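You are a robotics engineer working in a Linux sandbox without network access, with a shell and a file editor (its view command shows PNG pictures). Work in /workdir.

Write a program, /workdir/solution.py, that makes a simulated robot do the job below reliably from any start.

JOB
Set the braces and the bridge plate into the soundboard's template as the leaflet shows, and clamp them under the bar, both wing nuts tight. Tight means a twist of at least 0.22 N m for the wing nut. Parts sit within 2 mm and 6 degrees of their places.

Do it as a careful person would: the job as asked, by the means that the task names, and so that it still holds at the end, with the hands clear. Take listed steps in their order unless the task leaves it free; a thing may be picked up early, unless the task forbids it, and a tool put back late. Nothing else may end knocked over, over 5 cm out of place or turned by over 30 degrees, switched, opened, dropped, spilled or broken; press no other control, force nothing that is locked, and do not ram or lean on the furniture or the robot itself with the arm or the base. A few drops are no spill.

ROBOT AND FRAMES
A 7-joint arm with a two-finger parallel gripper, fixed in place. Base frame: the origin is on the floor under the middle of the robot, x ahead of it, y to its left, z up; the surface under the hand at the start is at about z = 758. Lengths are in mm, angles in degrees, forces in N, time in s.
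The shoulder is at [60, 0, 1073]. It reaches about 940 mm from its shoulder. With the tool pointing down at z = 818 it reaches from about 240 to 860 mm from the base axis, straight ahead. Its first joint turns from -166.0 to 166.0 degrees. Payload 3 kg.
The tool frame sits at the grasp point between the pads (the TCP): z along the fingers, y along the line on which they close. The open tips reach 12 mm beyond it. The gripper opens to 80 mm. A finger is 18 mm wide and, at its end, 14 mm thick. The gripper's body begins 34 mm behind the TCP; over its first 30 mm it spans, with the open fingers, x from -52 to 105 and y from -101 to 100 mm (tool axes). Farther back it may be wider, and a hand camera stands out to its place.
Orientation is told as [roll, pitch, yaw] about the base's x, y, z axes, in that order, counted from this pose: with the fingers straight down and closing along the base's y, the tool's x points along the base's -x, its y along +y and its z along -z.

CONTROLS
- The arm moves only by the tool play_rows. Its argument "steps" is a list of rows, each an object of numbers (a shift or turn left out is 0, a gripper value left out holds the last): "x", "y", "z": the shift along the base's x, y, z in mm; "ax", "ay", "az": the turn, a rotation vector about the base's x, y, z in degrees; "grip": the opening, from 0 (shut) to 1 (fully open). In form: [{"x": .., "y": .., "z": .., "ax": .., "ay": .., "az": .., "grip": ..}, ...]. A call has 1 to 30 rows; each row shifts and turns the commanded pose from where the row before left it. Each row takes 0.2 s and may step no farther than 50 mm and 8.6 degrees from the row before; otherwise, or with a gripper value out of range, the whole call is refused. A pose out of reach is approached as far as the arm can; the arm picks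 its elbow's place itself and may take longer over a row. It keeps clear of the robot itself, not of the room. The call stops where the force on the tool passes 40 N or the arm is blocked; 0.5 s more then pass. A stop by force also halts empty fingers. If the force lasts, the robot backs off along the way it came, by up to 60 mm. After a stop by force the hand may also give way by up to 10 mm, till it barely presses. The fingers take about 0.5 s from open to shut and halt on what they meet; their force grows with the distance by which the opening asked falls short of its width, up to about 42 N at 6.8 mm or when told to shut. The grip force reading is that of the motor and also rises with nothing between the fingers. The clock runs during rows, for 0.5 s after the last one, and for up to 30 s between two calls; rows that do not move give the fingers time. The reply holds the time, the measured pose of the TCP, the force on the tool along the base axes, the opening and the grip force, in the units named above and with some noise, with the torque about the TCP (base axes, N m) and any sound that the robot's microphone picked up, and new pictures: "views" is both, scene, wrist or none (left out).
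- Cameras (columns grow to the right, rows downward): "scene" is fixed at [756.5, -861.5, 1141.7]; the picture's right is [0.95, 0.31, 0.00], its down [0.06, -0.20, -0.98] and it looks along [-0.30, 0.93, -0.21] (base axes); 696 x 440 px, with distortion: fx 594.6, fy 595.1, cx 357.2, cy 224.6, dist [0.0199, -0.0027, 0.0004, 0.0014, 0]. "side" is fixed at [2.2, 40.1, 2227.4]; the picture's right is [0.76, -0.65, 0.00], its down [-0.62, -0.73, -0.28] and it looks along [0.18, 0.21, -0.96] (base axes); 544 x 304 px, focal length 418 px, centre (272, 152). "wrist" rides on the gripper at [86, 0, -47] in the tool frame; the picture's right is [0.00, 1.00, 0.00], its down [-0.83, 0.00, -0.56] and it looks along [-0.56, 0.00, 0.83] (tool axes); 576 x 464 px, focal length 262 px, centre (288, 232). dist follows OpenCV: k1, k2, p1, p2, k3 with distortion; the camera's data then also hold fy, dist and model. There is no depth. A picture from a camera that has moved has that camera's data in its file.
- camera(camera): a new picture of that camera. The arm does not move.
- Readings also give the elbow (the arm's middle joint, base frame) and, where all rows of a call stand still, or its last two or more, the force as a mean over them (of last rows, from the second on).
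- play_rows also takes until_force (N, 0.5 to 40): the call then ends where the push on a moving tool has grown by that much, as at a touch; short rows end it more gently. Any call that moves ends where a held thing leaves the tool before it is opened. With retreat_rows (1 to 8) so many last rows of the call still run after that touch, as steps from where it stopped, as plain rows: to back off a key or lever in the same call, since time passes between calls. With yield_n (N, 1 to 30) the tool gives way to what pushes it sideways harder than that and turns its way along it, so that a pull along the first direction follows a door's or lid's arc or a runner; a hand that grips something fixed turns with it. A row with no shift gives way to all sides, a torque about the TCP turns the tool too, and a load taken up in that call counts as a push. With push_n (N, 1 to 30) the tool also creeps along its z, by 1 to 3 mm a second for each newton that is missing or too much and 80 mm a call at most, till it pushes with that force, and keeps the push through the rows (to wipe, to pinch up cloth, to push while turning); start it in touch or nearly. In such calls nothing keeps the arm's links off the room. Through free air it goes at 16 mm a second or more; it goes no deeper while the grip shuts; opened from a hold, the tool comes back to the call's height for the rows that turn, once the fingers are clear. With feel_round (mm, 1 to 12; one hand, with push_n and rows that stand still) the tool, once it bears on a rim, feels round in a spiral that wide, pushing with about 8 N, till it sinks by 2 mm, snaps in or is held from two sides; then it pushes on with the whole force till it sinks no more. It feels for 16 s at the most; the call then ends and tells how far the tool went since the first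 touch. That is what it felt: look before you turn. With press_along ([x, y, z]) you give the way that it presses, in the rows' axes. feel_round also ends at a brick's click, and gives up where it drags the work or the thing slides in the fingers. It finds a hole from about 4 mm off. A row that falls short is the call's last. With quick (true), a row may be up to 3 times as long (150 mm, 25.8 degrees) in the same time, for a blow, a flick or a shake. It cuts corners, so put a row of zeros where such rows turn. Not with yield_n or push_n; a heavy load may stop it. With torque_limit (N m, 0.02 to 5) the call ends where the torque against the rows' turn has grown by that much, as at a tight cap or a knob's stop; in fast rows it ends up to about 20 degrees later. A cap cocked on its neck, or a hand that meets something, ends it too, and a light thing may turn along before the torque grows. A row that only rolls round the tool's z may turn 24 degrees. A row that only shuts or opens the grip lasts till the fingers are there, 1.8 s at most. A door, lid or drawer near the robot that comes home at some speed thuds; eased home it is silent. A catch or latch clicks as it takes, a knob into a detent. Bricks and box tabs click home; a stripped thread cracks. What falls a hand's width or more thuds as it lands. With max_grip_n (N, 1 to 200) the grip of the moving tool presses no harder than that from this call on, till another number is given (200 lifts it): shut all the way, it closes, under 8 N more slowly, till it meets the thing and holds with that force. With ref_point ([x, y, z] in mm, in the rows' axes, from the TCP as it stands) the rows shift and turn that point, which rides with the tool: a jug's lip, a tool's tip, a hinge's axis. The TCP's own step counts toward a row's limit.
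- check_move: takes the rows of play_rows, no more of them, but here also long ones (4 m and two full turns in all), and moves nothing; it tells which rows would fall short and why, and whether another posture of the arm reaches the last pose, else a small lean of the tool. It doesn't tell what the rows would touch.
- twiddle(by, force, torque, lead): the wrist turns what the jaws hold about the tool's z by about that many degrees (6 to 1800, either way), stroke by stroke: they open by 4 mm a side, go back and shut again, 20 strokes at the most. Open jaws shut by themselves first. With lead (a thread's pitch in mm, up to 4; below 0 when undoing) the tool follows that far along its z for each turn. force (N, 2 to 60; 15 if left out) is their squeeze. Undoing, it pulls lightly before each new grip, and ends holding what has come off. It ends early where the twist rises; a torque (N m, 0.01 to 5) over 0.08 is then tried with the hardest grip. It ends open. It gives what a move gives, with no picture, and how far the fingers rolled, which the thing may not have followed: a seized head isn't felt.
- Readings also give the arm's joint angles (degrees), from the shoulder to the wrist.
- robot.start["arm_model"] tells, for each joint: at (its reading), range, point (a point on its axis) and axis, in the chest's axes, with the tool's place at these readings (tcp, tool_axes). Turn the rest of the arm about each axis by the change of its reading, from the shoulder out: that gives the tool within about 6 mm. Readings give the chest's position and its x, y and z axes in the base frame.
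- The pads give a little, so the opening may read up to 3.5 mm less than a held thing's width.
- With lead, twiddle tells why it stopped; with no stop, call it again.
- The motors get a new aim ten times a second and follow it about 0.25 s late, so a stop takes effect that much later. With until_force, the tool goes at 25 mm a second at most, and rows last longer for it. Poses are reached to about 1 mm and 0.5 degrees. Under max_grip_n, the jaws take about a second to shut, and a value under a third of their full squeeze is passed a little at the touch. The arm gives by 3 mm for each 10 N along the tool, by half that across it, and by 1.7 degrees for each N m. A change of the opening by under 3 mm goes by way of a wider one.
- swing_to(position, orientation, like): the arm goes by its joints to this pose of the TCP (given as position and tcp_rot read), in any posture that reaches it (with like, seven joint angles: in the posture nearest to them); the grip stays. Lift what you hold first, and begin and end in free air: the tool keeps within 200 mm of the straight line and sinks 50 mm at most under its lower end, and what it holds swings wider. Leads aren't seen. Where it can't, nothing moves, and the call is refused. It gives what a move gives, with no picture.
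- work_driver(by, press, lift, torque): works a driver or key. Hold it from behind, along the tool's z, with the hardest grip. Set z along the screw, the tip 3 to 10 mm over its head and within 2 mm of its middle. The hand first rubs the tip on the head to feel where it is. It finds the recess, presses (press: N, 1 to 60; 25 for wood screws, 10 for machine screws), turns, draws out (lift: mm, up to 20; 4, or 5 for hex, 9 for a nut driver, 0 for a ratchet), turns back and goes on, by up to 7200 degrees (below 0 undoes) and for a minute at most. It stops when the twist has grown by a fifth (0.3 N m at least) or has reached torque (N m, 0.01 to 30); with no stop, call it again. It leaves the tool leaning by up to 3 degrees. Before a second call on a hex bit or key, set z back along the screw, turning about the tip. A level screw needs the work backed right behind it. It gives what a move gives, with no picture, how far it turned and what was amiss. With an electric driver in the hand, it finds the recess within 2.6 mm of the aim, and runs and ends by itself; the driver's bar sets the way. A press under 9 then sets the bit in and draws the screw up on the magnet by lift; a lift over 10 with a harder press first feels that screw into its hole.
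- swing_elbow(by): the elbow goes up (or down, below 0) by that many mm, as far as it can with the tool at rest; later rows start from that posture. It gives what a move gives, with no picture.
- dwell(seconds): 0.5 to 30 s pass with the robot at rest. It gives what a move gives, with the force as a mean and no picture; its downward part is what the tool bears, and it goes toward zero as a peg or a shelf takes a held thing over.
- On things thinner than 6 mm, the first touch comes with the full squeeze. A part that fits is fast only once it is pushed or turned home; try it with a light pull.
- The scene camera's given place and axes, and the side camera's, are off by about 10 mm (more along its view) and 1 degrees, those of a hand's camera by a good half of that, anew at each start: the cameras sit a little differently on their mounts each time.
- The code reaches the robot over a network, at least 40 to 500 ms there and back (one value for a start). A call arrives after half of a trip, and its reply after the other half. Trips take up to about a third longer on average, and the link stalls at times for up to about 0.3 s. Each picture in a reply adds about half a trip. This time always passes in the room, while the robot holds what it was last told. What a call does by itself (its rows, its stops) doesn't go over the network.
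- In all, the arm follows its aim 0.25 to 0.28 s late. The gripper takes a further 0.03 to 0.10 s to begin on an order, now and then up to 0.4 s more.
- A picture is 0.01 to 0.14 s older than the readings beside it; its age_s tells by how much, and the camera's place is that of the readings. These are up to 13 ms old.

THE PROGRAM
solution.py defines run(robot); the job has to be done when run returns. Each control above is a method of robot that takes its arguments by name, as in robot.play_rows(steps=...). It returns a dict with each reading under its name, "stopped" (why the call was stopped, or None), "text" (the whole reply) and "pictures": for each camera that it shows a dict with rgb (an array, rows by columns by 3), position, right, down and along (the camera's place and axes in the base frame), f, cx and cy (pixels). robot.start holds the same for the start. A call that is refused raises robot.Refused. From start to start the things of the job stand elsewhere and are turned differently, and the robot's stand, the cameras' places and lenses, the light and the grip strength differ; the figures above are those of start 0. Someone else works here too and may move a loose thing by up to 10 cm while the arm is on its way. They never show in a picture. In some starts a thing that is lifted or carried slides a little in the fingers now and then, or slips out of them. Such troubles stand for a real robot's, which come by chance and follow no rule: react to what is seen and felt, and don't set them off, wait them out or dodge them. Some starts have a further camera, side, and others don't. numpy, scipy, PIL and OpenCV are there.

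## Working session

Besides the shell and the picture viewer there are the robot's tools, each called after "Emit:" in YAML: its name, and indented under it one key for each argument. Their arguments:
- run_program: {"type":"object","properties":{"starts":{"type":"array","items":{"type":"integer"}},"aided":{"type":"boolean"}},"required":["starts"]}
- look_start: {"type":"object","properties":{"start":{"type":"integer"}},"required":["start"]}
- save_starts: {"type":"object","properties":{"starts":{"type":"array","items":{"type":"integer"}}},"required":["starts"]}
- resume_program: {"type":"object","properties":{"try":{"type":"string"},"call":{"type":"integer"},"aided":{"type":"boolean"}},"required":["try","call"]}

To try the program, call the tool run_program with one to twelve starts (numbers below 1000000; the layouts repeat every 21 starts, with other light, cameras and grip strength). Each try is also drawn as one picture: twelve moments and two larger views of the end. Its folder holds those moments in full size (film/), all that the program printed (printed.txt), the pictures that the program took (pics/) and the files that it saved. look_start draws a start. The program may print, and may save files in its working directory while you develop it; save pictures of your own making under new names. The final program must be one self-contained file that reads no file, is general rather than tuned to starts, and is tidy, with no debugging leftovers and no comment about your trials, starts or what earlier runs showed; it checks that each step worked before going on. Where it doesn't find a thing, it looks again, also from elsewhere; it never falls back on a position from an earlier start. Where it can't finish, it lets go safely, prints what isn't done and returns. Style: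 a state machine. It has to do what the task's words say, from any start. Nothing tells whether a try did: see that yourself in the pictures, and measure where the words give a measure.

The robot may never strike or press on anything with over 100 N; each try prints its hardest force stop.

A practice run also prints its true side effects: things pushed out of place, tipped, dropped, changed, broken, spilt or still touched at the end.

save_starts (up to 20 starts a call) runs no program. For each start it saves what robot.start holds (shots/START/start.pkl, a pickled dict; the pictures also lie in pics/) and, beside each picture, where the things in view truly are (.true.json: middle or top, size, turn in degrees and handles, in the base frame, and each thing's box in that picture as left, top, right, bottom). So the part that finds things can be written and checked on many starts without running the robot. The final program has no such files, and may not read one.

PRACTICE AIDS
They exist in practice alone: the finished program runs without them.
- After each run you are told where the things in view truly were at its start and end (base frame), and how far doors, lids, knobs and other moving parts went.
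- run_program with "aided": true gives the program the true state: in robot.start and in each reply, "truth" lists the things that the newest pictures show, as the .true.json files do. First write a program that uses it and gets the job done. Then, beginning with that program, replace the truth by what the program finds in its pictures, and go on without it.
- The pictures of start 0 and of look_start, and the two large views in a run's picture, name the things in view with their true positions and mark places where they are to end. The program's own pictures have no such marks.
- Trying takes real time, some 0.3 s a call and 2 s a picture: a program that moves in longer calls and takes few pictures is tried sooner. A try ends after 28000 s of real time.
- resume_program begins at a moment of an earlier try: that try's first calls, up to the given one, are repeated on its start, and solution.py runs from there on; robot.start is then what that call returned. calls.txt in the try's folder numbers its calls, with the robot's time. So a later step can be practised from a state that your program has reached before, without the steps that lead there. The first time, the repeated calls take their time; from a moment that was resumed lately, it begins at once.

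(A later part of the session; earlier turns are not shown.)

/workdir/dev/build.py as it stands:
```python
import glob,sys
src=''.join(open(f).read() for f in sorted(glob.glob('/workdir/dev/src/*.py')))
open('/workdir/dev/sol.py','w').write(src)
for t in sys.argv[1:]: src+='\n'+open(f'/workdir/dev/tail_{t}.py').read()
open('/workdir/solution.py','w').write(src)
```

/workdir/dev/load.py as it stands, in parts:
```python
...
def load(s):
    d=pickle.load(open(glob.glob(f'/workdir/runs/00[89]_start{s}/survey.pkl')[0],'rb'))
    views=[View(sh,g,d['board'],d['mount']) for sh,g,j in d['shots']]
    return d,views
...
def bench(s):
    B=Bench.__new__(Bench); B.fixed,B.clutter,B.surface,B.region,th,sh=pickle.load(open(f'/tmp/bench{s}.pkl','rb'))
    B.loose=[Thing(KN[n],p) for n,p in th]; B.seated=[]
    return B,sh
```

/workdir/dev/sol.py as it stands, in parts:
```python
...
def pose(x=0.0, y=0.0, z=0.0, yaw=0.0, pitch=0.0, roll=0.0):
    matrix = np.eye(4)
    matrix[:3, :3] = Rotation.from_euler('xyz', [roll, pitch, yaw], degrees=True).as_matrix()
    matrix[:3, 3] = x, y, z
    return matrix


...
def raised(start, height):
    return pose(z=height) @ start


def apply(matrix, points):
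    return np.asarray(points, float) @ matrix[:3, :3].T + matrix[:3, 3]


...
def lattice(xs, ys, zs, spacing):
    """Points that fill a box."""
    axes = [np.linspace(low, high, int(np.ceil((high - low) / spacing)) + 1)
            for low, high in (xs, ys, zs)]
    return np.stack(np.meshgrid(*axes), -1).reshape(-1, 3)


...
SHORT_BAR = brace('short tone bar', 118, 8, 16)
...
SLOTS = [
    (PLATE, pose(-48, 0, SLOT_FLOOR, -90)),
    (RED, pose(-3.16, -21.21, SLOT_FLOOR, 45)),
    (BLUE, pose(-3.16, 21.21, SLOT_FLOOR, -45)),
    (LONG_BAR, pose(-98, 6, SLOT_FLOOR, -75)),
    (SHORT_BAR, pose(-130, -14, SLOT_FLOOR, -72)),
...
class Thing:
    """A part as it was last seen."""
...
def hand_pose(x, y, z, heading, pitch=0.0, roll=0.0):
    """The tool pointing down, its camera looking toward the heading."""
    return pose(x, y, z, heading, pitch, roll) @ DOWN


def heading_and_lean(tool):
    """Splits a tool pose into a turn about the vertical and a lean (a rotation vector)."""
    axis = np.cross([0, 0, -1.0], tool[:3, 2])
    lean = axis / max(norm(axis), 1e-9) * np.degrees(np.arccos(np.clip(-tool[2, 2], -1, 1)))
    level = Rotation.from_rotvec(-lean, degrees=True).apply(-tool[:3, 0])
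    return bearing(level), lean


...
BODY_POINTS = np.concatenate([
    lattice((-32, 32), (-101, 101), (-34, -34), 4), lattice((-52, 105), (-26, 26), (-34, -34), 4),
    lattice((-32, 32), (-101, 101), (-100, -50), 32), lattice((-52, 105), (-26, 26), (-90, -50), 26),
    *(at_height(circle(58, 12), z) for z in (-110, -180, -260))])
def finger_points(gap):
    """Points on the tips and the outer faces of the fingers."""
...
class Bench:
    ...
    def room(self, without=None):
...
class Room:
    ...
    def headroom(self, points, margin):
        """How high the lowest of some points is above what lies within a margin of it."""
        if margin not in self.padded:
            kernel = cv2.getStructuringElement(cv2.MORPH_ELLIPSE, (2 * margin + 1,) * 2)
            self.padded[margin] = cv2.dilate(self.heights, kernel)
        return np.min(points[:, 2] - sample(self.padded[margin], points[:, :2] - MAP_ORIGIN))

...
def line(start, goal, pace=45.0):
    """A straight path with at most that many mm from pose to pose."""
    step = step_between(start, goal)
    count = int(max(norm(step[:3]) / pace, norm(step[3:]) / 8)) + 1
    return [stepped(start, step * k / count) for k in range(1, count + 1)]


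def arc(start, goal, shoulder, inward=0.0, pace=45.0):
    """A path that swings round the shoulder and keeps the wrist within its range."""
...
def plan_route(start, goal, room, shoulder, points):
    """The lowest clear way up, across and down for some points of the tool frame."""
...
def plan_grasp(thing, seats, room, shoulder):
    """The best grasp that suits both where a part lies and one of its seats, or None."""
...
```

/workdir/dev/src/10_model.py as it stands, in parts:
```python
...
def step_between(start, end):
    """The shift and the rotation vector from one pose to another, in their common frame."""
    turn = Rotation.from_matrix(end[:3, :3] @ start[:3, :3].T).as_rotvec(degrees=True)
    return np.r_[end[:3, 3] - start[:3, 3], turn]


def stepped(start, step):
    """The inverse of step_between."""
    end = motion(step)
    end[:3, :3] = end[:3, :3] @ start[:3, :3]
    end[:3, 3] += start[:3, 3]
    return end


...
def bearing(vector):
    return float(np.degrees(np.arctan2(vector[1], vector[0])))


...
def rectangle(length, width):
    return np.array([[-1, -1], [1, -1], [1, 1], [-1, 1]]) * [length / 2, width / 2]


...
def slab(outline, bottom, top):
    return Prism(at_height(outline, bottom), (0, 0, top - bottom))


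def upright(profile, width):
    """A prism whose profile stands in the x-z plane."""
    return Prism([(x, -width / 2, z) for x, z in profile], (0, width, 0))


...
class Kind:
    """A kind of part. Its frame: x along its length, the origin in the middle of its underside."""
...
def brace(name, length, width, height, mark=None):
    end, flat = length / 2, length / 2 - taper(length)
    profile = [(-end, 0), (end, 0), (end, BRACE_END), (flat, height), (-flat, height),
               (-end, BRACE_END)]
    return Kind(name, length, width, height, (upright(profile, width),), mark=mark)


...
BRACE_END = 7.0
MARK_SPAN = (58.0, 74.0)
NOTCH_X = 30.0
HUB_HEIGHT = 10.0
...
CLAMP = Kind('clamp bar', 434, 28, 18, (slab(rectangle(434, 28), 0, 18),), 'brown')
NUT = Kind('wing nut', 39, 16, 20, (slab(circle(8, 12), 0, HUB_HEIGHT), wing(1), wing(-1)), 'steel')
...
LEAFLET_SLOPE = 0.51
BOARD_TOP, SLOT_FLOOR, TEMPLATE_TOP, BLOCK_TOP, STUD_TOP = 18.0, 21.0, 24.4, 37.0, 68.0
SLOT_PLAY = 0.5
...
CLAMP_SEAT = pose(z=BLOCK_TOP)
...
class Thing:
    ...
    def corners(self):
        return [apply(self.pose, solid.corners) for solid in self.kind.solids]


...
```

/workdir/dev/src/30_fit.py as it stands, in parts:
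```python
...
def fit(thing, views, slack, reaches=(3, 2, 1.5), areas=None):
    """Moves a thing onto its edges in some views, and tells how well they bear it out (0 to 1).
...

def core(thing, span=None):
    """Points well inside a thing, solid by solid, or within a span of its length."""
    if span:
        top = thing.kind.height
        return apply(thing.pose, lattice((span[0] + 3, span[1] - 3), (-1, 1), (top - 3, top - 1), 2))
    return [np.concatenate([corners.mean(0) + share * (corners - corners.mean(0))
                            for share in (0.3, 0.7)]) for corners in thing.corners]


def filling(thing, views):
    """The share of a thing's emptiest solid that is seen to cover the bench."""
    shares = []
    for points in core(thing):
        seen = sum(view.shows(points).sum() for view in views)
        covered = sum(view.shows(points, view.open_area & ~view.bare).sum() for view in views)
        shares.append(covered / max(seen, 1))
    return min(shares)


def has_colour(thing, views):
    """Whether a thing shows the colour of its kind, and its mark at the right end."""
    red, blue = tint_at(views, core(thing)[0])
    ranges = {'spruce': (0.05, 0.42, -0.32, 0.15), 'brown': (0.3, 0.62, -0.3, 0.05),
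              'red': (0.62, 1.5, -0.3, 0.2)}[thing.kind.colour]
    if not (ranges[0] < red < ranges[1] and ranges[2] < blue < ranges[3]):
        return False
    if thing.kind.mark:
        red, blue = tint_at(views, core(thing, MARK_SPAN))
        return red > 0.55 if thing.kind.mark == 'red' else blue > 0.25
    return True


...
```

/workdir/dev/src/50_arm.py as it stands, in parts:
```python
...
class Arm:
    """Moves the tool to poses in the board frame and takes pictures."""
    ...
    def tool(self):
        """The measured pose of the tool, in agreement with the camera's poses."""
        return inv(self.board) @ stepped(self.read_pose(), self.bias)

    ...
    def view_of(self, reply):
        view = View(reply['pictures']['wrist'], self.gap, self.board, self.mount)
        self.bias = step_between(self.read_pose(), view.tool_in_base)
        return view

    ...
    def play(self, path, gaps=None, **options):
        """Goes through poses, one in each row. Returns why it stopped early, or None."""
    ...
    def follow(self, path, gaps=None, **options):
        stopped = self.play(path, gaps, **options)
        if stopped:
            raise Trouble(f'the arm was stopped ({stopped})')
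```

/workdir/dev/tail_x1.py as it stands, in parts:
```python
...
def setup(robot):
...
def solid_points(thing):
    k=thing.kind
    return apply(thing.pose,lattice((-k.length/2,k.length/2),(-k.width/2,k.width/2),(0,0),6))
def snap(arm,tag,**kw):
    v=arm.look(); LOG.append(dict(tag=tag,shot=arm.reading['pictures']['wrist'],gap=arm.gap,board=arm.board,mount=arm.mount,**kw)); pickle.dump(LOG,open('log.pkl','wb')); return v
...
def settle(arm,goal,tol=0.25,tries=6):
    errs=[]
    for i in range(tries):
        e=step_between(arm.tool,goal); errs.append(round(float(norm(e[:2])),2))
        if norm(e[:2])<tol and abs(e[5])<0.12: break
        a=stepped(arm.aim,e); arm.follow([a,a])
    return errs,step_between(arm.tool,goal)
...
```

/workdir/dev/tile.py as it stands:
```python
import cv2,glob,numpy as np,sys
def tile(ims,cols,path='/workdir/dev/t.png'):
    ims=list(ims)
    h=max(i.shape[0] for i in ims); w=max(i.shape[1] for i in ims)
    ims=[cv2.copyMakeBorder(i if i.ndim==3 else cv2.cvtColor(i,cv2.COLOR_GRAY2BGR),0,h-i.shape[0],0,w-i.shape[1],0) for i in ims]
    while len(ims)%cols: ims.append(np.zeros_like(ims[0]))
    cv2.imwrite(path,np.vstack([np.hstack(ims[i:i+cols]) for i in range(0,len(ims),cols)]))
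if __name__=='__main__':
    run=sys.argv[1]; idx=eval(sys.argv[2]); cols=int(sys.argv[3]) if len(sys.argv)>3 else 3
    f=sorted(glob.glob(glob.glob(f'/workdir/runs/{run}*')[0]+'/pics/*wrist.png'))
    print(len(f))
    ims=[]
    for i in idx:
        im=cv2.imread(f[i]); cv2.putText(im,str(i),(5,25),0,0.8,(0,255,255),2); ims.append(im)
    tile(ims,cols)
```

Emit:
run_program:
  starts: [4]

```text
start 4: the program crashed; ended at 260 s after 120 calls; force stops 0; side effects: none; picture: runs/010_start4/film.png
truly, at the start (base frame, mm): red-marked cross brace middle [187.0, 668.0, 748.0], turned 44.0 degrees; blue-marked cross brace middle [162.0, 698.0, 748.0], turned 41.0 degrees; wide shoulder brace middle [115.0, 797.0, 748.0], turned 72.0 degrees; long tone bar middle [15.0, 644.0, 748.0], turned -129.0 degrees; short tone bar middle [701.0, 92.0, 748.0], turned -48.0 degrees; finger brace middle [727.0, 352.0, 746.0], turned 174.0 degrees; finger brace middle [681.0, 531.0, 746.0], turned -144.0 degrees; finger brace middle [504.0, 146.0, 746.0], turned -13.0 degrees; finger brace middle [493.0, 198.0, 746.0], turned 41.0 degrees; flat neck graft middle [594.0, 100.0, 744.0], turned -37.0 degrees; bridge plate middle [629.0, 272.0, 756.0], turned 59.0 degrees; clamp bar middle [245.0, 369.0, 749.0], turned -43.0 degrees; wing nut middle [756.0, 418.0, 750.0], turned -138.0 degrees; wing nut middle [409.0, 169.0, 750.0], turned 18.0 degrees
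truly, at the end (base frame, mm): red-marked cross brace middle [375.0, 479.0, 768.0], turned 0.0 degrees; blue-marked cross brace middle [405.0, 509.0, 768.0], turned -90.0 degrees; wide shoulder brace middle [115.0, 797.0, 748.0], turned 72.0 degrees; long tone bar middle [328.0, 564.0, 768.0], turned 60.0 degrees; short tone bar middle [537.0, 415.0, 772.0], turned 13.0 degrees; finger brace middle [727.0, 352.0, 746.0], turned 174.0 degrees; finger brace middle [681.0, 531.0, 746.0], turned -144.0 degrees; finger brace middle [504.0, 146.0, 746.0], turned -13.0 degrees; finger brace middle [493.0, 198.0, 746.0], turned 41.0 degrees; flat neck graft middle [594.0, 100.0, 744.0], turned -37.0 degrees; bridge plate middle [359.0, 525.0, 763.0], turned -45.0 degrees; clamp bar middle [245.0, 369.0, 749.0], turned -43.0 degrees; wing nut middle [756.0, 418.0, 750.0], turned -138.0 degrees; wing nut middle [409.0, 169.0, 750.0], turned 18.0 degrees; leaflet middle [520.0, 768.0, 873.0], turned -32.0 degrees; bridge plate rest middle [630.0, 272.0, 747.0], turned -31.0 degrees
ed one [ 0.59 -0.76  4.32  1.59  1.12 -0.59] [-1.46  1.18  6.8 ] []
 lower stopped in row 3: the force on the tool changed by as much as was asked; the commanded pose now lies on the row's line, as far along as the tool got [ 0.45 -0.33  4.32  1.59  1.12 -0.59] [0.21 0.35 0.2 ]
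 feel None [-0.61 -0.4  -0.38  1.51  0.35 -0.43] [-0.23  0.28  7.37] []
 down fit [-0.32 -0.14  1.7   1.24  1.18 -0.22] 0.46
 after [ 0.24 -0.08 -0.03  0.47 -0.16 -0.24] 0.76
== long tone bar hold x [ 0.   0.  17.2] gap 20 t 193.5
 close [-0.3   0.15  0.    0.    0.   -0.03] 0.76
 settle [1.13, 0.42] [ 0.58  0.86 -0.26 -0.15  0.34 -0.25]
 down None [-0.29 -0.01  0.66  0.25 -0.33  0.25]
 grip 7.2 38.8 [ 0.06 -0.08 -0.15] hold err [ 0.06 -0.23  0.56  0.35  0.21  0.25]
 lifted [ 0.18  0.18 -0.08  0.12 -0.51  0.07] 0.84
 over   [-0.16  0.09  0.18  0.06  0.4   0.17] 0.68 gap 7.2
 register [-0.34 -0.18 -0.23  0.02] 42 0.08693937357928955
 settle [1.05, 0.35, 0.45, 0.38, 1.24, 0.76] [-0.23 -0.42 -1.03 -0.01 -0.11 -0.08]
 lower stopped in row 4: the force on the tool changed by as much as was asked; the commanded pose now lies on the row's line, as far along as the tool got [0.37 0.7  2.93 0.01 0.11 0.18] [-1.06 -0.35  0.7 ]
 feel stopped in row 2: it sank and bears again, or is held from two sides; the commanded pose is now the measured one [ 0.72 -0.64 -0.57  0.15  0.35  0.28] [-1.56 -1.71  6.95] []
 down fit [-0.2  -0.1  -0.74  0.65 -0.55  0.1 ] 0.54
 after [-0.29 -0.39 -1.16 -0.16 -0.35  0.02] 0.61
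== short tone bar hold x [ 0.   0.  17.2] gap 20 t 238.7
 close [-0.63 -0.17  0.    0.    0.   -0.03] 0.55
 settle [2.53, 0.91] [-0.57 -0.4  -0.05 -0.19  0.19  0.14]
 down None [ 0.64  0.61  0.05  0.19 -0.19 -0.14]
 grip 7.3 39.1 [ 0.53 -0.13 -0.14] hold err [ 0.68  0.57 -0.05  0.2  -0.18  0.36]
 lifted [ 0.06  0.17  1.05 -0.    0.12  0.12] 0.83
Traceback (most recent call last):
  File "solution.py", line 1126, in run
    arm.follow(plan_route(arm.aim,hover,B.room(),arm.shoulder,pts))
    ~~~~~~~~~~^^^^^^^^^^^^^^^^^^^^^^^^^^^^^^^^^^^^^^^^^^^^^^^^^^^^^
  File "solution.py", line 1047, in follow
    raise Trouble(f'the arm was stopped ({stopped})')
<run_path>.Trouble: the arm was stopped (stopped in row 18: the held thing left the tool; the commanded pose is now the measured one)
```

```bash
cd /workdir; sed 's/; the commanded pose[^[]*/ /; s/the force on the tool changed by as much as was asked/TOUCH/' runs/010_start4/printed.txt | head -60; tail -5 runs/010_start4/calls.txt | cut -c1-300
```

```text
== bridge plate hold x [ 0.   0.  13.7] gap 36 t 42.9
 close [ 0.18  0.29  0.    0.    0.   -0.06] 0.62
 settle [1.81, 0.65] [-0.33 -0.71 -0.21 -0.04 -0.24  0.2 ]
 down None [ 0.55  1.49  0.51  0.04  0.24 -0.2 ]
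 grip 22.7 39.2 [ 0.12 -0.12 -0.01] hold err [ 0.75  1.35  0.61 -0.21 -0.18 -0.2 ]
 lifted [-0.74  0.02 -0.09  0.46  0.05  0.07] 0.6
 over   [-0.38  0.    0.21 -0.01 -0.13  0.13] 0.62 gap 22.7
 register [-0.13 -0.26 -0.18  0.  ] 191 0.12279565184155367
 settle [1.12, 0.18] [-0.13 -0.13  0.79 -0.21  0.19 -0.03]
 lower None [ 0.34 -0.09  2.21  0.21 -0.19  0.03] [-0.21 -0.21 -0.5 ]
 down fit [-0.28  0.25  2.11  0.59  1.   -0.15] 0.57
 after [ 0.04  0.26 -0.86 -0.2   0.03  0.11] 0.62
== red-marked cross brace hold x [65.   0.  17.2] gap 20 t 86.0
 close [-0.31 -0.11  0.    0.    0.    0.02] 0.82
 settle [1.35, 0.52] [ 0.3  -0.43  0.29 -0.05  0.09  0.08]
 down None [ 0.12 -0.28 -0.89  0.05 -0.09 -0.08]
 grip 7.1 38.8 [-0.11  0.04  0.31] hold err [-0.35 -0.06 -0.79 -0.09 -0.05 -0.18]
 lifted [-0.38 -0.04 -0.51  0.33 -0.07  0.04] 0.64
 over   [ 0.54 -0.08 -0.09 -0.   -0.03  0.05] 0.56 gap 7.1
 register [ 0.1  -0.14  0.06  0.04] 139 0.289177819320691
 settle [1.98, 0.36, 0.22] [-0.04  0.22  0.28 -0.   -0.06  0.04]
 lower stopped in row 4: TOUCH [-0.45  0.13  2.62  0.07 -0.01  0.06] [ 0.07  0.21 -0.3 ]
 feel stopped in row 2: it sank and bears again, or is held from two sides [ 0.11 -0.43 -0.58  0.5   0.7   0.16] [0.37 0.6  7.37] []
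 down fit [-0.42 -0.46 -0.41  0.74  0.07  0.06] 0.47
 after [-0.03 -0.35  0.29 -0.15 -0.2   0.05] 0.47
== blue-marked cross brace hold x [73.3   0.   18.33] gap 20 t 131.8
 close [-0.26 -0.15  0.    0.    0.    0.03] 0.82
 settle [0.34] [-0.09  0.33 -0.56 -0.23  0.04  0.07]
 down None [ 0.72 -0.4  -0.14  0.23 -0.04 -0.07]
 grip 7.4 39.1 [ 0.2  -0.06  0.  ] hold err [-0.35 -0.75 -0.14 -0.03 -0.23 -0.07]
 lifted [-0.32  0.03  0.12  0.05  0.24 -0.07] 0.63
 over   [-0.56 -0.44 -0.17 -0.06 -0.65  0.29] 0.6 gap 7.4
 register [-0.14 -0.03  0.01  0.02] 156 0.1056808665290144
 settle [1.27, 0.83, 0.33, 0.58, 1.11, 0.52] [-0.31 -0.23 -0.02 -0.17 -0.29  0.04]
 lower stopped in row 9: TOUCH [ 0.16  0.66 10.32  0.45  0.57 -0.04] [0.92 0.07 0.9 ]
 feel stopped in row 2: it sank and bears again, or is held from two sides [ 0.59 -0.76  4.32  1.59  1.12 -0.59] [-1.46  1.18  6.8 ] []
 lower stopped in row 3: TOUCH [ 0.45 -0.33  4.32  1.59  1.12 -0.59] [0.21 0.35 0.2 ]
 feel None [-0.61 -0.4  -0.38  1.51  0.35 -0.43] [-0.23  0.28  7.37] []
 down fit [-0.32 -0.14  1.7   1.24  1.18 -0.22] 0.46
 after [ 0.24 -0.08 -0.03  0.47 -0.16 -0.24] 0.76
== long tone bar hold x [ 0.   0.  17.2] gap 20 t 193.5
 close [-0.3   0.15  0.    0.    0.   -0.03] 0.76
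 settle [1.13, 0.42] [ 0.58  0.86 -0.26 -0.15  0.34 -0.25]
 down None [-0.29 -0.01  0.66  0.25 -0.33  0.25]
 grip 7.2 38.8 [ 0.06 -0.08 -0.15] hold err [ 0.06 -0.23  0.56  0.35  0.21  0.25]
 lifted [ 0.18  0.18 -0.08  0.12 -0.51  0.07] 0.84
 over   [-0.16  0.09  0.18  0.06  0.4   0.17] 0.68 gap 7.2
 register [-0.34 -0.18 -0.23  0.02] 42 0.08693937357928955
 settle [1.05, 0.35, 0.45, 0.38, 1.24, 0.76] [-0.23 -0.42 -1.03 -0.01 -0.11 -0.08]
 lower stopped in row 4: TOUCH [0.37 0.7  2.93 0.01 0.11 0.18] [-1.06 -0.35  0.7 ]
 feel stopped in row 2: it sank and bears again, or is held from two sides [ 0.72 -0.64 -0.57  0.15  0.35  0.28] [-1.56 -1.71  6.95] []
 down fit [-0.2  -0.1  -0.74  0.65 -0.55  0.1 ] 0.54
 after [-0.29 -0.39 -1.16 -0.16 -0.35  0.02] 0.61
== short tone bar hold x [ 0.   0.  17.2] gap 20 t 238.7
 close [-0.63 -0.17  0.    0.    0.   -0.03] 0.55
 settle [2.53, 0.91] [-0.57 -0.4  -0.05 -0.19  0.19  0.14]
 down None [ 0.64  0.61  0.05  0.19 -0.19 -0.14]
 grip 7.3 39.1 [ 0.53 -0.13 -0.14] hold err [ 0.68  0.57 -0.05  0.2  -0.18  0.36]
 lifted [ 0.06  0.17  1.05 -0.    0.12  0.12] 0.83
Traceback (most recent call last):
116 251.5 s play_rows
117 252.5 s play_rows
118 253.8 s play_rows
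119 254.8 s play_rows
120 259.5 s play_rows
```

View /workdir/runs/010_start4/film.png

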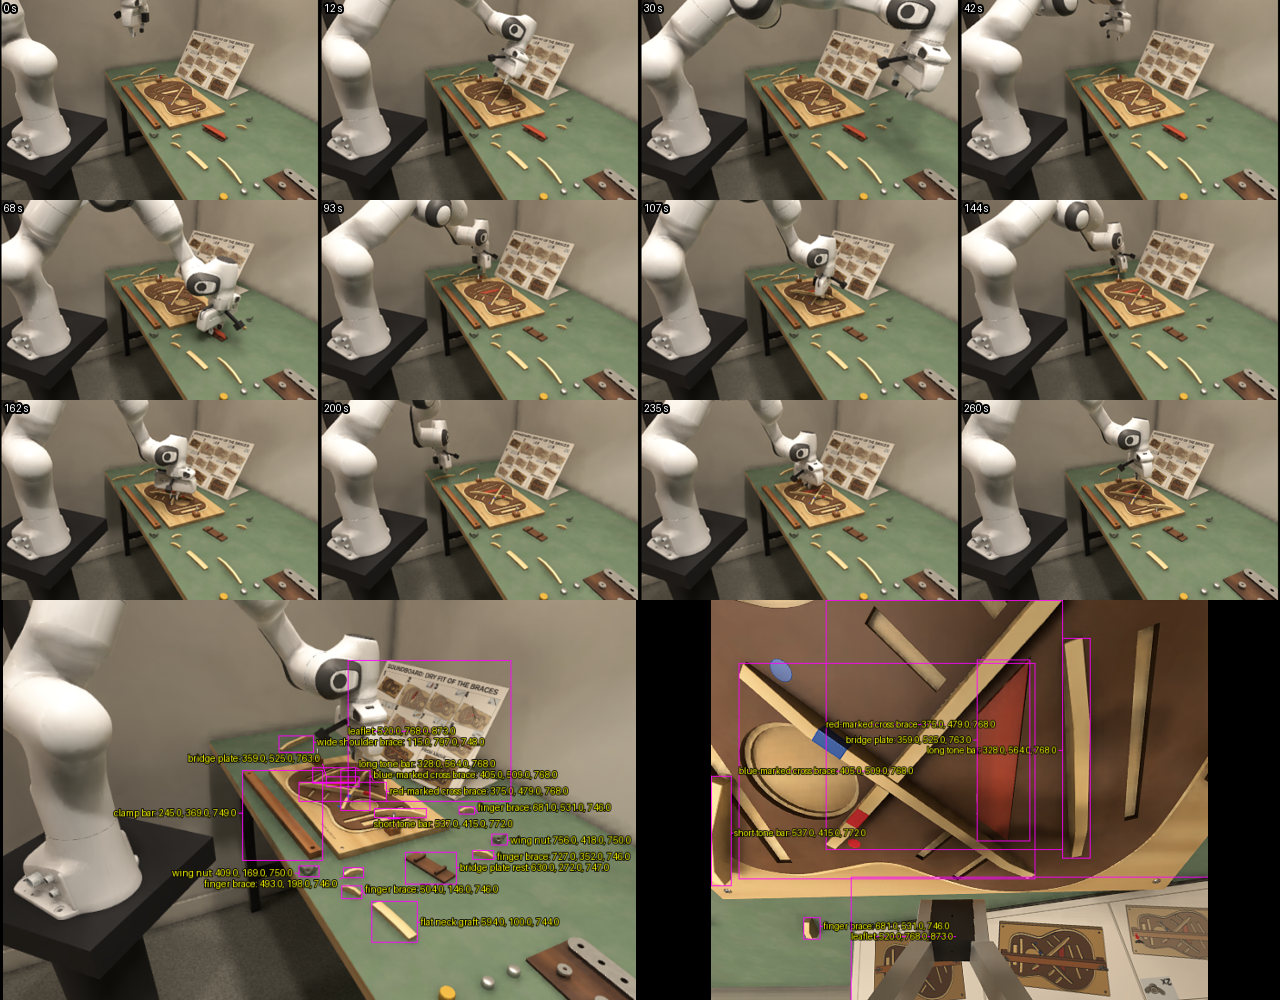

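```bash
cd /workdir; cat > dev/tail_x2.py <<'E'
import pickle
np.set_printoptions(precision=2,suppress=True,linewidth=200)
def resume(robot,run):
    L=pickle.load(open(f'/workdir/runs/{run}/log.pkl','rb'))
    arm=Arm.__new__(Arm); arm.robot=robot; arm.reading=robot.start; arm.board=L[0]['board']; arm.mount=L[0]['mount']; arm.bias=np.zeros(6)
    arm.reading=robot.play_rows(steps=[{}],views='wrist'); v=arm.view_of(arm.reading); arm.aim=arm.tool
    arm.shoulder_in_base=pickle.load(open('/workdir/runs/008_start4/survey.pkl','rb'))['shoulder']; arm.shoulder_in_base=apply(arm.board,arm.shoulder_in_base)
    return arm,v
def run(robot):
    arm,v=resume(robot,'010_start4')
    print(arm.tool[:3,3],arm.gap,arm.reading['clock'])
    a=raised(arm.aim,100); b=hand_pose(-130,-14,a[2,3],108)
    for p in line(arm.aim,a)+arc(a,b,arm.shoulder):
        st=arm.play([p]); print(arm.tool[:3,3],arm.gap,arm.reading['grip_force'],arm.reading['clock'],st)
        if st: print(arm.reading['text']); break
E
python3 dev/build.py x2
```

```text
(no output)
```

Emit:
resume_program:
  try: "010_start4"
  call: 119

```text
start 4: the program ran to its end; ended at 274 s after 20 calls; force stops 0; side effects: sb tone short is still touched; picture: runs/011_start4/film.png
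truly, at the start (base frame, mm): red-marked cross brace middle [187.0, 668.0, 748.0], turned 44.0 degrees; blue-marked cross brace middle [162.0, 698.0, 748.0], turned 41.0 degrees; wide shoulder brace middle [115.0, 797.0, 748.0], turned 72.0 degrees; long tone bar middle [15.0, 644.0, 748.0], turned -129.0 degrees; short tone bar middle [701.0, 92.0, 748.0], turned -48.0 degrees; finger brace middle [727.0, 352.0, 746.0], turned 174.0 degrees; finger brace middle [681.0, 531.0, 746.0], turned -144.0 degrees; finger brace middle [504.0, 146.0, 746.0], turned -13.0 degrees; finger brace middle [493.0, 198.0, 746.0], turned 41.0 degrees; flat neck graft middle [594.0, 100.0, 744.0], turned -37.0 degrees; bridge plate middle [629.0, 272.0, 756.0], turned 59.0 degrees; clamp bar middle [245.0, 369.0, 749.0], turned -43.0 degrees; wing nut middle [756.0, 418.0, 750.0], turned -138.0 degrees; wing nut middle [409.0, 169.0, 750.0], turned 18.0 degrees
truly, at the end (base frame, mm): red-marked cross brace middle [375.0, 481.0, 769.0], turned 0.0 degrees; blue-marked cross brace middle [404.0, 510.0, 774.0], turned -90.0 degrees; wide shoulder brace middle [115.0, 797.0, 748.0], turned 72.0 degrees; long tone bar middle [331.0, 560.0, 772.0], turned 64.0 degrees; short tone bar middle [289.0, 565.0, 876.0], turned 63.0 degrees; finger brace middle [727.0, 352.0, 746.0], turned 174.0 degrees; finger brace middle [681.0, 531.0, 746.0], turned -144.0 degrees; finger brace middle [504.0, 146.0, 746.0], turned -13.0 degrees; finger brace middle [493.0, 198.0, 746.0], turned 41.0 degrees; flat neck graft middle [594.0, 100.0, 744.0], turned -37.0 degrees; bridge plate middle [358.0, 525.0, 763.0], turned -45.0 degrees; clamp bar middle [245.0, 369.0, 749.0], turned -43.0 degrees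; wing nut middle [756.0, 418.0, 750.0], turned -138.0 degrees; wing nut middle [409.0, 169.0, 750.0], turned 18.0 degrees; leaflet middle [520.0, 768.0, 873.0], turned -32.0 degrees
[506.51 -63.85  52.09] 6.9 251.3
[507.07 -64.28  85.09] 6.9 39.2 252.4 None
[507.29 -63.93 117.99] 6.9 39.1 253.4 None
[506.23 -63.57 151.79] 6.9 39.0 254.4 None
[471.51 -42.56 152.39] 6.9 38.9 255.3 None
[435.1  -21.7  153.09] 6.9 39.1 257.0 None
[397.06  -3.3  152.59] 6.9 38.9 258.2 None
[356.76  11.84 153.79] 6.9 38.7 259.2 None
[315.18  24.15 152.99] 6.9 38.9 260.4 None
[275.23  34.27 152.69] 6.9 38.9 261.3 None
[234.15  41.7  152.39] 6.9 39.1 262.3 None
[192.15  45.39 150.49] 6.9 38.8 264.0 None
[148.74  48.65 150.49] 6.9 38.7 265.1 None
[107.44  47.81 148.39] 6.9 38.4 266.9 None
[ 65.65  41.24 149.69] 6.9 39.3 268.6 None
[ 27.54  35.81 150.79] 6.9 38.8 269.7 None
[-12.06  26.91 150.69] 6.9 38.7 270.7 None
[-52.23  15.74 152.19] 6.9 39.4 271.8 None
[-88.79   1.68 151.39] 6.9 39.1 272.8 None
[-126.41  -14.44  150.99] 6.9 39.4 273.8 None
```

```bash
cd /workdir/dev; cat > c.py <<'E'
from load import *
np.set_printoptions(precision=1,suppress=True)
B,sh=bench(4)
L=pickle.load(open('../runs/010_start4/log.pkl','rb'))
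for k,seat in SLOTS[:4]:
    B.loose=[x for x in B.loose if x.kind is not k]; B.seated.append(Thing(k,seat))
x=[x for x in B.loose if x.kind is SHORT_BAR][0]; seat=SLOTS[4][1]
g=plan_grasp(x,[seat,seat@pose(yaw=180)],B.room(x),sh); B.loose.remove(x)
sp=apply(inv(g.hold),lattice((-59,59),(-4,4),(0,0),6))
pts=np.r_[finger_points(8),BODY_POINTS,sp]
start=raised(x.pose@g.hold,30); R=B.room()
for i,p in enumerate(plan_route(start,raised(g.seat@g.hold,8),R,sh,pts)):
    q=apply(p,sp); print(i+1,p[:3,3],round(heading_and_lean(p)[0]),'part z',q[:,2].min().round(1),'to stud',norm(q[:,:2]-(202,0),axis=1).min().round(1),[round(R.headroom(apply(p,pts),m),1) for m in (1,10,20)])
E
python3 c.py
```

```text
Traceback (most recent call last):
  File "/workdir/dev/c.py", line 8, in <module>
    g=plan_grasp(x,[seat,seat@pose(yaw=180)],B.room(x),sh); B.loose.remove(x)
                                             ~~~~~~^^^
  File "/workdir/dev/sol.py", line 840, in room
    for thing in self.loose + self.seated + self.rests:
                                            ^^^^^^^^^^
AttributeError: 'Bench' object has no attribute 'rests'
```

```bash
cd /workdir/dev; sed -i 's/B.seated=\[\]/B.seated=[]; B.rests=[Thing(REST,raised(x.pose,-14)) for x in B.loose if x.kind is PLATE]; B.clutter\&=~footprint([c for t in B.rests for c in t.corners],16)/' load.py; python3 c.py; wc -l sol.py src/*
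```

```text
1 [501.1 -64.8  77.2] -3 part z 60.0 to stud 247.2 [np.float64(60.0), np.float64(60.0), np.float64(30.0)]
2 [501.1 -64.8 107.2] -3 part z 90.0 to stud 247.2 [np.float64(90.0), np.float64(90.0), np.float64(60.0)]
3 [501.1 -64.8 107.2] -3 part z 90.0 to stud 247.2 [np.float64(90.0), np.float64(90.0), np.float64(60.0)]
4 [465.4 -42.  107.2] 4 part z 90.0 to stud 208.6 [np.float64(90.0), np.float64(90.0), np.float64(90.0)]
5 [428.3 -21.7 107.2] 11 part z 90.0 to stud 170.2 [np.float64(90.0), np.float64(90.0), np.float64(90.0)]
6 [390.1  -3.8 107.2] 18 part z 90.0 to stud 132.1 [np.float64(90.0), np.float64(90.0), np.float64(76.0)]
7 [351.   11.4 107.2] 25 part z 90.0 to stud 94.4 [np.float64(76.0), np.float64(76.0), np.float64(76.0)]
8 [311.1  24.  107.2] 32 part z 90.0 to stud 57.0 [np.float64(76.0), np.float64(73.2), np.float64(73.2)]
9 [270.5  33.9 107.2] 39 part z 90.0 to stud 20.1 [np.float64(72.0), np.float64(53.0), np.float64(22.0)]
10 [229.5  41.1 107.2] 46 part z 90.0 to stud 5.2 [np.float64(53.0), np.float64(22.0), np.float64(22.0)]
11 [188.3  45.6 107.2] 53 part z 90.0 to stud 34.6 [np.float64(65.6), np.float64(65.6), np.float64(53.0)]
12 [146.9  47.4 107.2] 60 part z 90.0 to stud 67.5 [np.float64(65.6), np.float64(65.6), np.float64(65.6)]
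13 [105.7  46.5 107.2] 67 part z 90.0 to stud 102.9 [np.float64(65.6), np.float64(58.0), np.float64(58.0)]
14 [ 64.7  42.9 107.2] 73 part z 90.0 to stud 139.8 [np.float64(53.0), np.float64(53.0), np.float64(53.0)]
15 [ 24.2  36.6 107.2] 80 part z 90.0 to stud 177.4 [np.float64(53.0), np.float64(53.0), np.float64(53.0)]
16 [-15.7  27.7 107.2] 87 part z 90.0 to stud 214.8 [np.float64(53.0), np.float64(53.0), np.float64(53.0)]
17 [-54.8  16.3 107.2] 94 part z 90.0 to stud 250.9 [np.float64(53.0), np.float64(53.0), np.float64(53.0)]
18 [-93.    2.4 107.2] 101 part z 90.0 to stud 285.0 [np.float64(53.0), np.float64(53.0), np.float64(53.0)]
19 [-130.   -14.   107.2] 108 part z 90.0 to stud 317.5 [np.float64(65.6), np.float64(65.6), np.float64(58.0)]
20 [-130.   -14.   107.2] 108 part z 90.0 to stud 317.5 [np.float64(65.6), np.float64(65.6), np.float64(58.0)]
21 [-130.   -14.    76.7] 108 part z 59.5 to stud 317.5 [np.float64(35.1), np.float64(35.1), np.float64(27.5)]
22 [-130.   -14.    46.2] 108 part z 29.0 to stud 317.5 [np.float64(4.6), np.float64(4.6), np.float64(-3.0)]
 1049 sol.py
  254 src/10_model.py
  238 src/20_view.py
  278 src/30_fit.py
  203 src/40_plan.py
   76 src/50_arm.py
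 2098 total
```

```bash
cd /workdir
python3 - <<'E'
p='/workdir/dev/src/10_model.py'; s=open(p).read()
s=s.replace("18.0, 21.0, 24.4, 37.0, 68.0","18.0, 20.5, 24.0, 37.0, 68.0")
s=s.replace("""    return Kind(name, length, width, height, (upright(profile, width),), mark=mark)""","""    solids = [upright(profile, width)]
    if mark:
        solids.append(slab(rectangle(16, width) + (MARK_X, 0), height - 6, height))
    return Kind(name, length, width, height, tuple(solids), mark=mark)""")
s=s.replace("MARK_SPAN = (58.0, 74.0)\nNOTCH_X = 30.0","MARK_X, NOTCH_X = 66.0, 30.0")
open(p,'w').write(s)
p='/workdir/dev/src/30_fit.py'; s=open(p).read()
a=s.index("def core("); b=s.index("def filling")
s=s[:a]+'''def core(thing):
    """Points well inside a thing, solid by solid."""
    return [np.concatenate([corners.mean(0) + share * (corners - corners.mean(0))
                            for share in (0.3, 0.6)]) for corners in thing.corners]


'''+s[b:]
s=s.replace("core(thing, MARK_SPAN)","core(thing)[1]")
open(p,'w').write(s)
s=open('/workdir/dev/tail_x1.py').read()
s=s[:s.index('def run(robot)')]
open('/workdir/dev/tail_lib.py','w').write(s+'''
def short(st): return st and st.split(';')[0].replace('the force on the tool changed by as much as was asked','TOUCH')
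def pick(arm,B,kind,seats):
    c=[(plan_grasp(x,seats,B.room(x),arm.shoulder),x) for x in B.loose if x.kind is kind]
    g,x=min(c,key=lambda p:p[0].cost if p[0] else 1e9)
    print('==',kind.name,'hold x',g.hold[:3,3],'gap',g.gap,'t',arm.reading['clock'])
    pts=np.r_[finger_points(60),BODY_POINTS]
    arm.follow(plan_route(arm.aim,raised(x.pose@g.hold,50),B.room(),arm.shoulder,pts),[60])
    v=snap(arm,'hover',kind=kind.name,pose=x.pose)
    y,sup=fit(x,[v],(1,1,0,0,0,2),(5,3,1.5)); print(' close',step_between(x.pose,y.pose),round(sup,2))
    x.pose=y.pose; tool=x.pose@g.hold
    arm.follow(line(arm.aim,raised(tool,20))+[raised(tool,20)],[g.gap])
    st=arm.play(line(arm.aim,tool,6)+[tool],until_force=5)
    print(' down',short(st),step_between(tool,arm.tool))
    arm.follow([arm.aim],[0]); arm.follow([arm.aim])
    hold=inv(x.pose)@arm.tool; print(' grip',arm.gap,arm.reading['grip_force'],arm.force, 'hold err',step_between(g.hold,hold))
    hold=pose(hold[0,3]-g.hold[0,3],0,hold[2,3]-g.hold[2,3])@g.hold
    B.loose.remove(x)
    arm.follow(line(arm.aim,raised(arm.aim,30),15))
    v=snap(arm,'lifted',kind=kind.name,pose=arm.tool@inv(hold)); held=Thing(kind,v.tool@inv(hold))
    y,sup=fit(held,[v],(1.5,1.5,1,1,1,1),(5,3,1.5)); print(' lifted',step_between(np.eye(4),inv(held.pose)@y.pose),round(sup,2),arm.force,arm.reading['torque'])
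    pts=np.r_[finger_points(kind.width),BODY_POINTS,solid_points(Thing(kind,inv(hold)))]
    return g,hold,pts
''')
open('/workdir/dev/tail_x3.py','w').write('''
def run(robot):
    arm,B=setup(robot)
    g,hold,pts=pick(arm,B,CLAMP,[CLAMP_SEAT,CLAMP_SEAT@pose(yaw=180)])
    goal=g.seat@hold
    arm.follow(plan_route(arm.aim,raised(goal,42),B.room(),arm.shoulder,pts))
    v=snap(arm,'over',kind=CLAMP.name,pose=arm.tool@inv(hold)); held=Thing(CLAMP,v.tool@inv(hold))
    y,sup=fit(held,[v],(0.1,1.5,1,1,1,1),(5,3,1.5)); print(' over  ',step_between(np.eye(4),inv(held.pose)@y.pose),round(sup,2),'gap',arm.gap)
    hold=inv(y.pose)@v.tool; goal=g.seat@hold
    print(' settle',*settle(arm,raised(goal,35),0.4,2))
    for i in range(3):
        st=arm.play(line(arm.aim,raised(arm.aim,goal[2,3]-arm.tool[2,3]-3),3),until_force=4)
        print(' lower',short(st),step_between(goal,arm.tool),arm.force,arm.reading['torque'])
        if arm.tool[2,3]-goal[2,3]<2: break
        arm.play([arm.aim]*2,push_n=8,feel_round=4); print(' feel',short(arm.reading['stopped']),step_between(goal,arm.tool),arm.force)
    arm.follow([arm.aim]*2,[36]); arm.follow(line(arm.aim,raised(arm.aim,45),15)); B.seated.append(Thing(CLAMP,g.seat))
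    stud=pose(202,0,STUD_TOP)
    az=bearing(stud[:3,3]-arm.shoulder)
    g,hold,pts=pick(arm,B,NUT,[stud@pose(yaw=az+135+a) for a in (0,180)])
    goal=hand_pose(202,0,STUD_TOP+hold[2,3],az+135)@pose(hold[0,3]*(1 if -hold[0,0]>0 else -1)*-1,0,0)
    arm.follow(plan_route(arm.aim,raised(goal,12),B.room(),arm.shoulder,pts))
    v=snap(arm,'over',kind=NUT.name,pose=arm.tool@inv(hold)); held=Thing(NUT,v.tool@inv(hold))
    y,sup=fit(held,[v],(1,1,1,1,1,1),(5,3,1.5)); print(' over  ',step_between(np.eye(4),inv(held.pose)@y.pose),round(sup,2),'gap',arm.gap)
    print(' settle',*settle(arm,raised(goal,4),0.4,2))
    st=arm.play(line(arm.aim,raised(arm.aim,-10),1),until_force=3)
    print(' lower',short(st),step_between(goal,arm.tool),arm.force,arm.reading['torque'])
    snap(arm,'on')
    for i in range(4):
        st=arm.play([stepped(arm.aim,np.r_[0,0,0,0,0,-15*k]) for k in (1,2,3)],push_n=4); print(' turn',short(st),step_between(goal,arm.tool),arm.force,arm.reading['torque'],arm.gap)
    print(arm.reading['text'])
    snap(arm,'turned')
    print('\\n'*40)
''')
E
python3 dev/build.py lib x3
```

```text
(no output)
```

Emit:
run_program:
  starts: [12]

```text
start 12: the program ran to its end; ended at 117 s after 60 calls; force stops 0; side effects: sb nut is still touched; picture: runs/012_start12/film.png
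truly, at the start (base frame, mm): red-marked cross brace middle [132.0, 551.0, 748.0], turned 41.0 degrees; blue-marked cross brace middle [177.0, 662.0, 748.0], turned 45.0 degrees; wide shoulder brace middle [10.0, 609.0, 748.0], turned -94.0 degrees; long tone bar middle [127.0, 777.0, 748.0], turned 101.0 degrees; short tone bar middle [529.0, 153.0, 748.0], turned 42.0 degrees; finger brace middle [454.0, 82.0, 746.0], turned 52.0 degrees; finger brace middle [735.0, 225.0, 746.0], turned 94.0 degrees; finger brace middle [538.0, 20.0, 746.0], turned -157.0 degrees; finger brace middle [781.0, 114.0, 746.0], turned 130.0 degrees; flat neck graft middle [545.0, 106.0, 744.0], turned 28.0 degrees; bridge plate middle [639.0, 214.0, 756.0], turned 50.0 degrees; clamp bar middle [279.0, 263.0, 749.0], turned -46.0 degrees; wing nut middle [575.0, -24.0, 750.0], turned -93.0 degrees; wing nut middle [696.0, 305.0, 750.0], turned 45.0 degrees; bridge plate rest middle [639.0, 214.0, 747.0], turned -40.0 degrees
truly, at the end (base frame, mm): red-marked cross brace middle [132.0, 551.0, 748.0], turned 41.0 degrees; blue-marked cross brace middle [177.0, 662.0, 748.0], turned 45.0 degrees; wide shoulder brace middle [10.0, 609.0, 748.0], turned -94.0 degrees; long tone bar middle [127.0, 777.0, 748.0], turned 101.0 degrees; short tone bar middle [529.0, 153.0, 748.0], turned 42.0 degrees; finger brace middle [454.0, 82.0, 746.0], turned 52.0 degrees; finger brace middle [735.0, 225.0, 746.0], turned 94.0 degrees; finger brace middle [538.0, 20.0, 746.0], turned -157.0 degrees; finger brace middle [781.0, 114.0, 746.0], turned 130.0 degrees; flat neck graft middle [545.0, 106.0, 744.0], turned 28.0 degrees; bridge plate middle [639.0, 214.0, 756.0], turned 50.0 degrees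; clamp bar middle [392.0, 422.0, 785.0], turned -45.0 degrees; wing nut middle [575.0, -24.0, 750.0], turned -93.0 degrees; wing nut middle [535.0, 278.0, 812.0], turned -14.0 degrees; bridge plate rest middle [639.0, 214.0, 747.0], turned -40.0 degrees; leaflet middle [657.0, 570.0, 873.0], turned -44.0 degrees
== clamp bar hold x [ 0.   0.  17.2] gap 40 t 43.3
 close [ 4.84 -0.15  0.    0.    0.    0.08] 0.53
 down None [-1.05 -0.15 -1.97 -0.15 -0.08 -0.01]
 grip 27.6 39.9 [-0.2  -0.08 -0.03] hold err [-1.05 -0.18 -1.87 -0.14 -0.09 -0.01]
 lifted [ 0.  0.  0.  0.  0. -0.] 0.0 [ 0.05  0.12 -1.65] [0.0, -0.01, -0.01]
 over   [0. 0. 0. 0. 0. 0.] 0.0 gap 27.6
 settle [1.13, 0.67] [ 0.14  0.65 -0.06 -0.07 -0.09 -0.06]
 lower stopped in row 4: TOUCH [ 0.14 -0.09 30.66 -0.03 -0.01 -0.04] [-0.57 -0.57 -1.1 ] [-0.05, -0.04, -0.03]
 feel stopped in row 2: it sank and bears again, or is held from two sides [ 3.25  0.2  -0.34 -0.23  3.69  0.07] [ 0.83 -0.28  2.98]
 lower stopped in row 1: TOUCH [ 3.25  0.2  -0.34 -0.23  3.59 -0.03] [ 0.28  0.14 -0.2 ] [-0.15, -0.13, -0.03]
== wing nut hold x [ 0.   0.  14.2] gap 28 t 87.0
 close [ 0.07 -0.29  0.    0.    0.    0.31] 0.44
 down None [-0.05  0.6  -0.47 -0.12 -0.37  0.19]
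 grip 14.9 39.9 [-0.27  0.04 -0.15] hold err [ 0.53  0.12 -0.57 -0.37  0.12  0.19]
 lifted [ 1.16 -0.1  -0.81 -0.8   0.67  1.31] 0.52 [ 0.12 -0.3  -0.38] [-0.03, -0.03, 0.01]
 over   [ 1.12 -0.5  -0.73 -0.39  0.48 -0.15] 0.63 gap 14.9
 settle [0.78, 0.81] [-0.08  0.35 -0.29  0.43  0.13 -0.29]
 lower stopped in row 9: TOUCH [-0.77  0.35 -1.71 -0.43 -0.13  0.29] [ 1.48  0.5  -0.3 ] [0.02, -0.04, -0.04]
 turn None [ -0.22   0.1   -1.89  -0.12   0.3  -45.11] [0.78 3.04 2.5 ] [0.0, -0.07, 0.04] 14.9
 turn None [  0.21   0.52  -3.89  -0.11   0.55 -90.21] [4.45 4.17 1.2 ] [0.03, -0.12, -0.01] 14.9
 turn None [   0.77    0.67   -5.79    0.22    0.51 -135.41] [3.39 4.95 2.1 ] [-0.02, -0.07, -0.02] 14.9
 turn None [  0.77   0.67  -5.89  -0.81  -0.74 179.69] [2.97 4.81 2.8 ] [-0.1, -0.01, -0.07] 14.9
clock: 116.0
position: [535.3, 277.8, 816.7]
tcp_rot: [0.2, -0.6, -14.9]
contact_force: [5.5, 1.3, 2.8]
torque: [-0.1, -0.01, -0.07]
finger_gap: 14.9
grip_force: 39.9
joint angles: [48.2, 26.3, -16.6, 126.8, 15.0, 28.1, 34.9]
elbow: [220.9, 142.1, 1321.2]
joints allow a turn about the tool's z of: [110.0, -290.0]
chest position: [0.0, -0.1, 1072.9]
chest axes: [[1.0, 0.0, -0.0001], [0.0, 1.0, 0.0], [0.0001, 0.0, 1.0]]
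```

```bash
cd /workdir; grep -v '^$' runs/012_start12/printed.txt; tail -2 runs/012_start12/calls.txt; python3 dev/tile.py 012 "range(-8,0)" 4
```

```text
== clamp bar hold x [ 0.   0.  17.2] gap 40 t 43.3
 close [ 4.84 -0.15  0.    0.    0.    0.08] 0.53
 down None [-1.05 -0.15 -1.97 -0.15 -0.08 -0.01]
 grip 27.6 39.9 [-0.2  -0.08 -0.03] hold err [-1.05 -0.18 -1.87 -0.14 -0.09 -0.01]
 lifted [ 0.  0.  0.  0.  0. -0.] 0.0 [ 0.05  0.12 -1.65] [0.0, -0.01, -0.01]
 over   [0. 0. 0. 0. 0. 0.] 0.0 gap 27.6
 settle [1.13, 0.67] [ 0.14  0.65 -0.06 -0.07 -0.09 -0.06]
 lower stopped in row 4: TOUCH [ 0.14 -0.09 30.66 -0.03 -0.01 -0.04] [-0.57 -0.57 -1.1 ] [-0.05, -0.04, -0.03]
 feel stopped in row 2: it sank and bears again, or is held from two sides [ 3.25  0.2  -0.34 -0.23  3.69  0.07] [ 0.83 -0.28  2.98]
 lower stopped in row 1: TOUCH [ 3.25  0.2  -0.34 -0.23  3.59 -0.03] [ 0.28  0.14 -0.2 ] [-0.15, -0.13, -0.03]
== wing nut hold x [ 0.   0.  14.2] gap 28 t 87.0
 close [ 0.07 -0.29  0.    0.    0.    0.31] 0.44
 down None [-0.05  0.6  -0.47 -0.12 -0.37  0.19]
 grip 14.9 39.9 [-0.27  0.04 -0.15] hold err [ 0.53  0.12 -0.57 -0.37  0.12  0.19]
 lifted [ 1.16 -0.1  -0.81 -0.8   0.67  1.31] 0.52 [ 0.12 -0.3  -0.38] [-0.03, -0.03, 0.01]
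 over   [ 1.12 -0.5  -0.73 -0.39  0.48 -0.15] 0.63 gap 14.9
 settle [0.78, 0.81] [-0.08  0.35 -0.29  0.43  0.13 -0.29]
 lower stopped in row 9: TOUCH [-0.77  0.35 -1.71 -0.43 -0.13  0.29] [ 1.48  0.5  -0.3 ] [0.02, -0.04, -0.04]
 turn None [ -0.22   0.1   -1.89  -0.12   0.3  -45.11] [0.78 3.04 2.5 ] [0.0, -0.07, 0.04] 14.9
 turn None [  0.21   0.52  -3.89  -0.11   0.55 -90.21] [4.45 4.17 1.2 ] [0.03, -0.12, -0.01] 14.9
 turn None [   0.77    0.67   -5.79    0.22    0.51 -135.41] [3.39 4.95 2.1 ] [-0.02, -0.07, -0.02] 14.9
 turn None [  0.77   0.67  -5.89  -0.81  -0.74 179.69] [2.97 4.81 2.8 ] [-0.1, -0.01, -0.07] 14.9
clock: 116.0
position: [535.3, 277.8, 816.7]
tcp_rot: [0.2, -0.6, -14.9]
contact_force: [5.5, 1.3, 2.8]
torque: [-0.1, -0.01, -0.07]
finger_gap: 14.9
grip_force: 39.9
joint angles: [48.2, 26.3, -16.6, 126.8, 15.0, 28.1, 34.9]
elbow: [220.9, 142.1, 1321.2]
joints allow a turn about the tool's z of: [110.0, -290.0]
chest position: [0.0, -0.1, 1072.9]
chest axes: [[1.0, 0.0, -0.0001], [0.0, 1.0, 0.0], [0.0001, 0.0, 1.0]]
59 116.0 s play_rows
60 116.8 s play_rows
21
```

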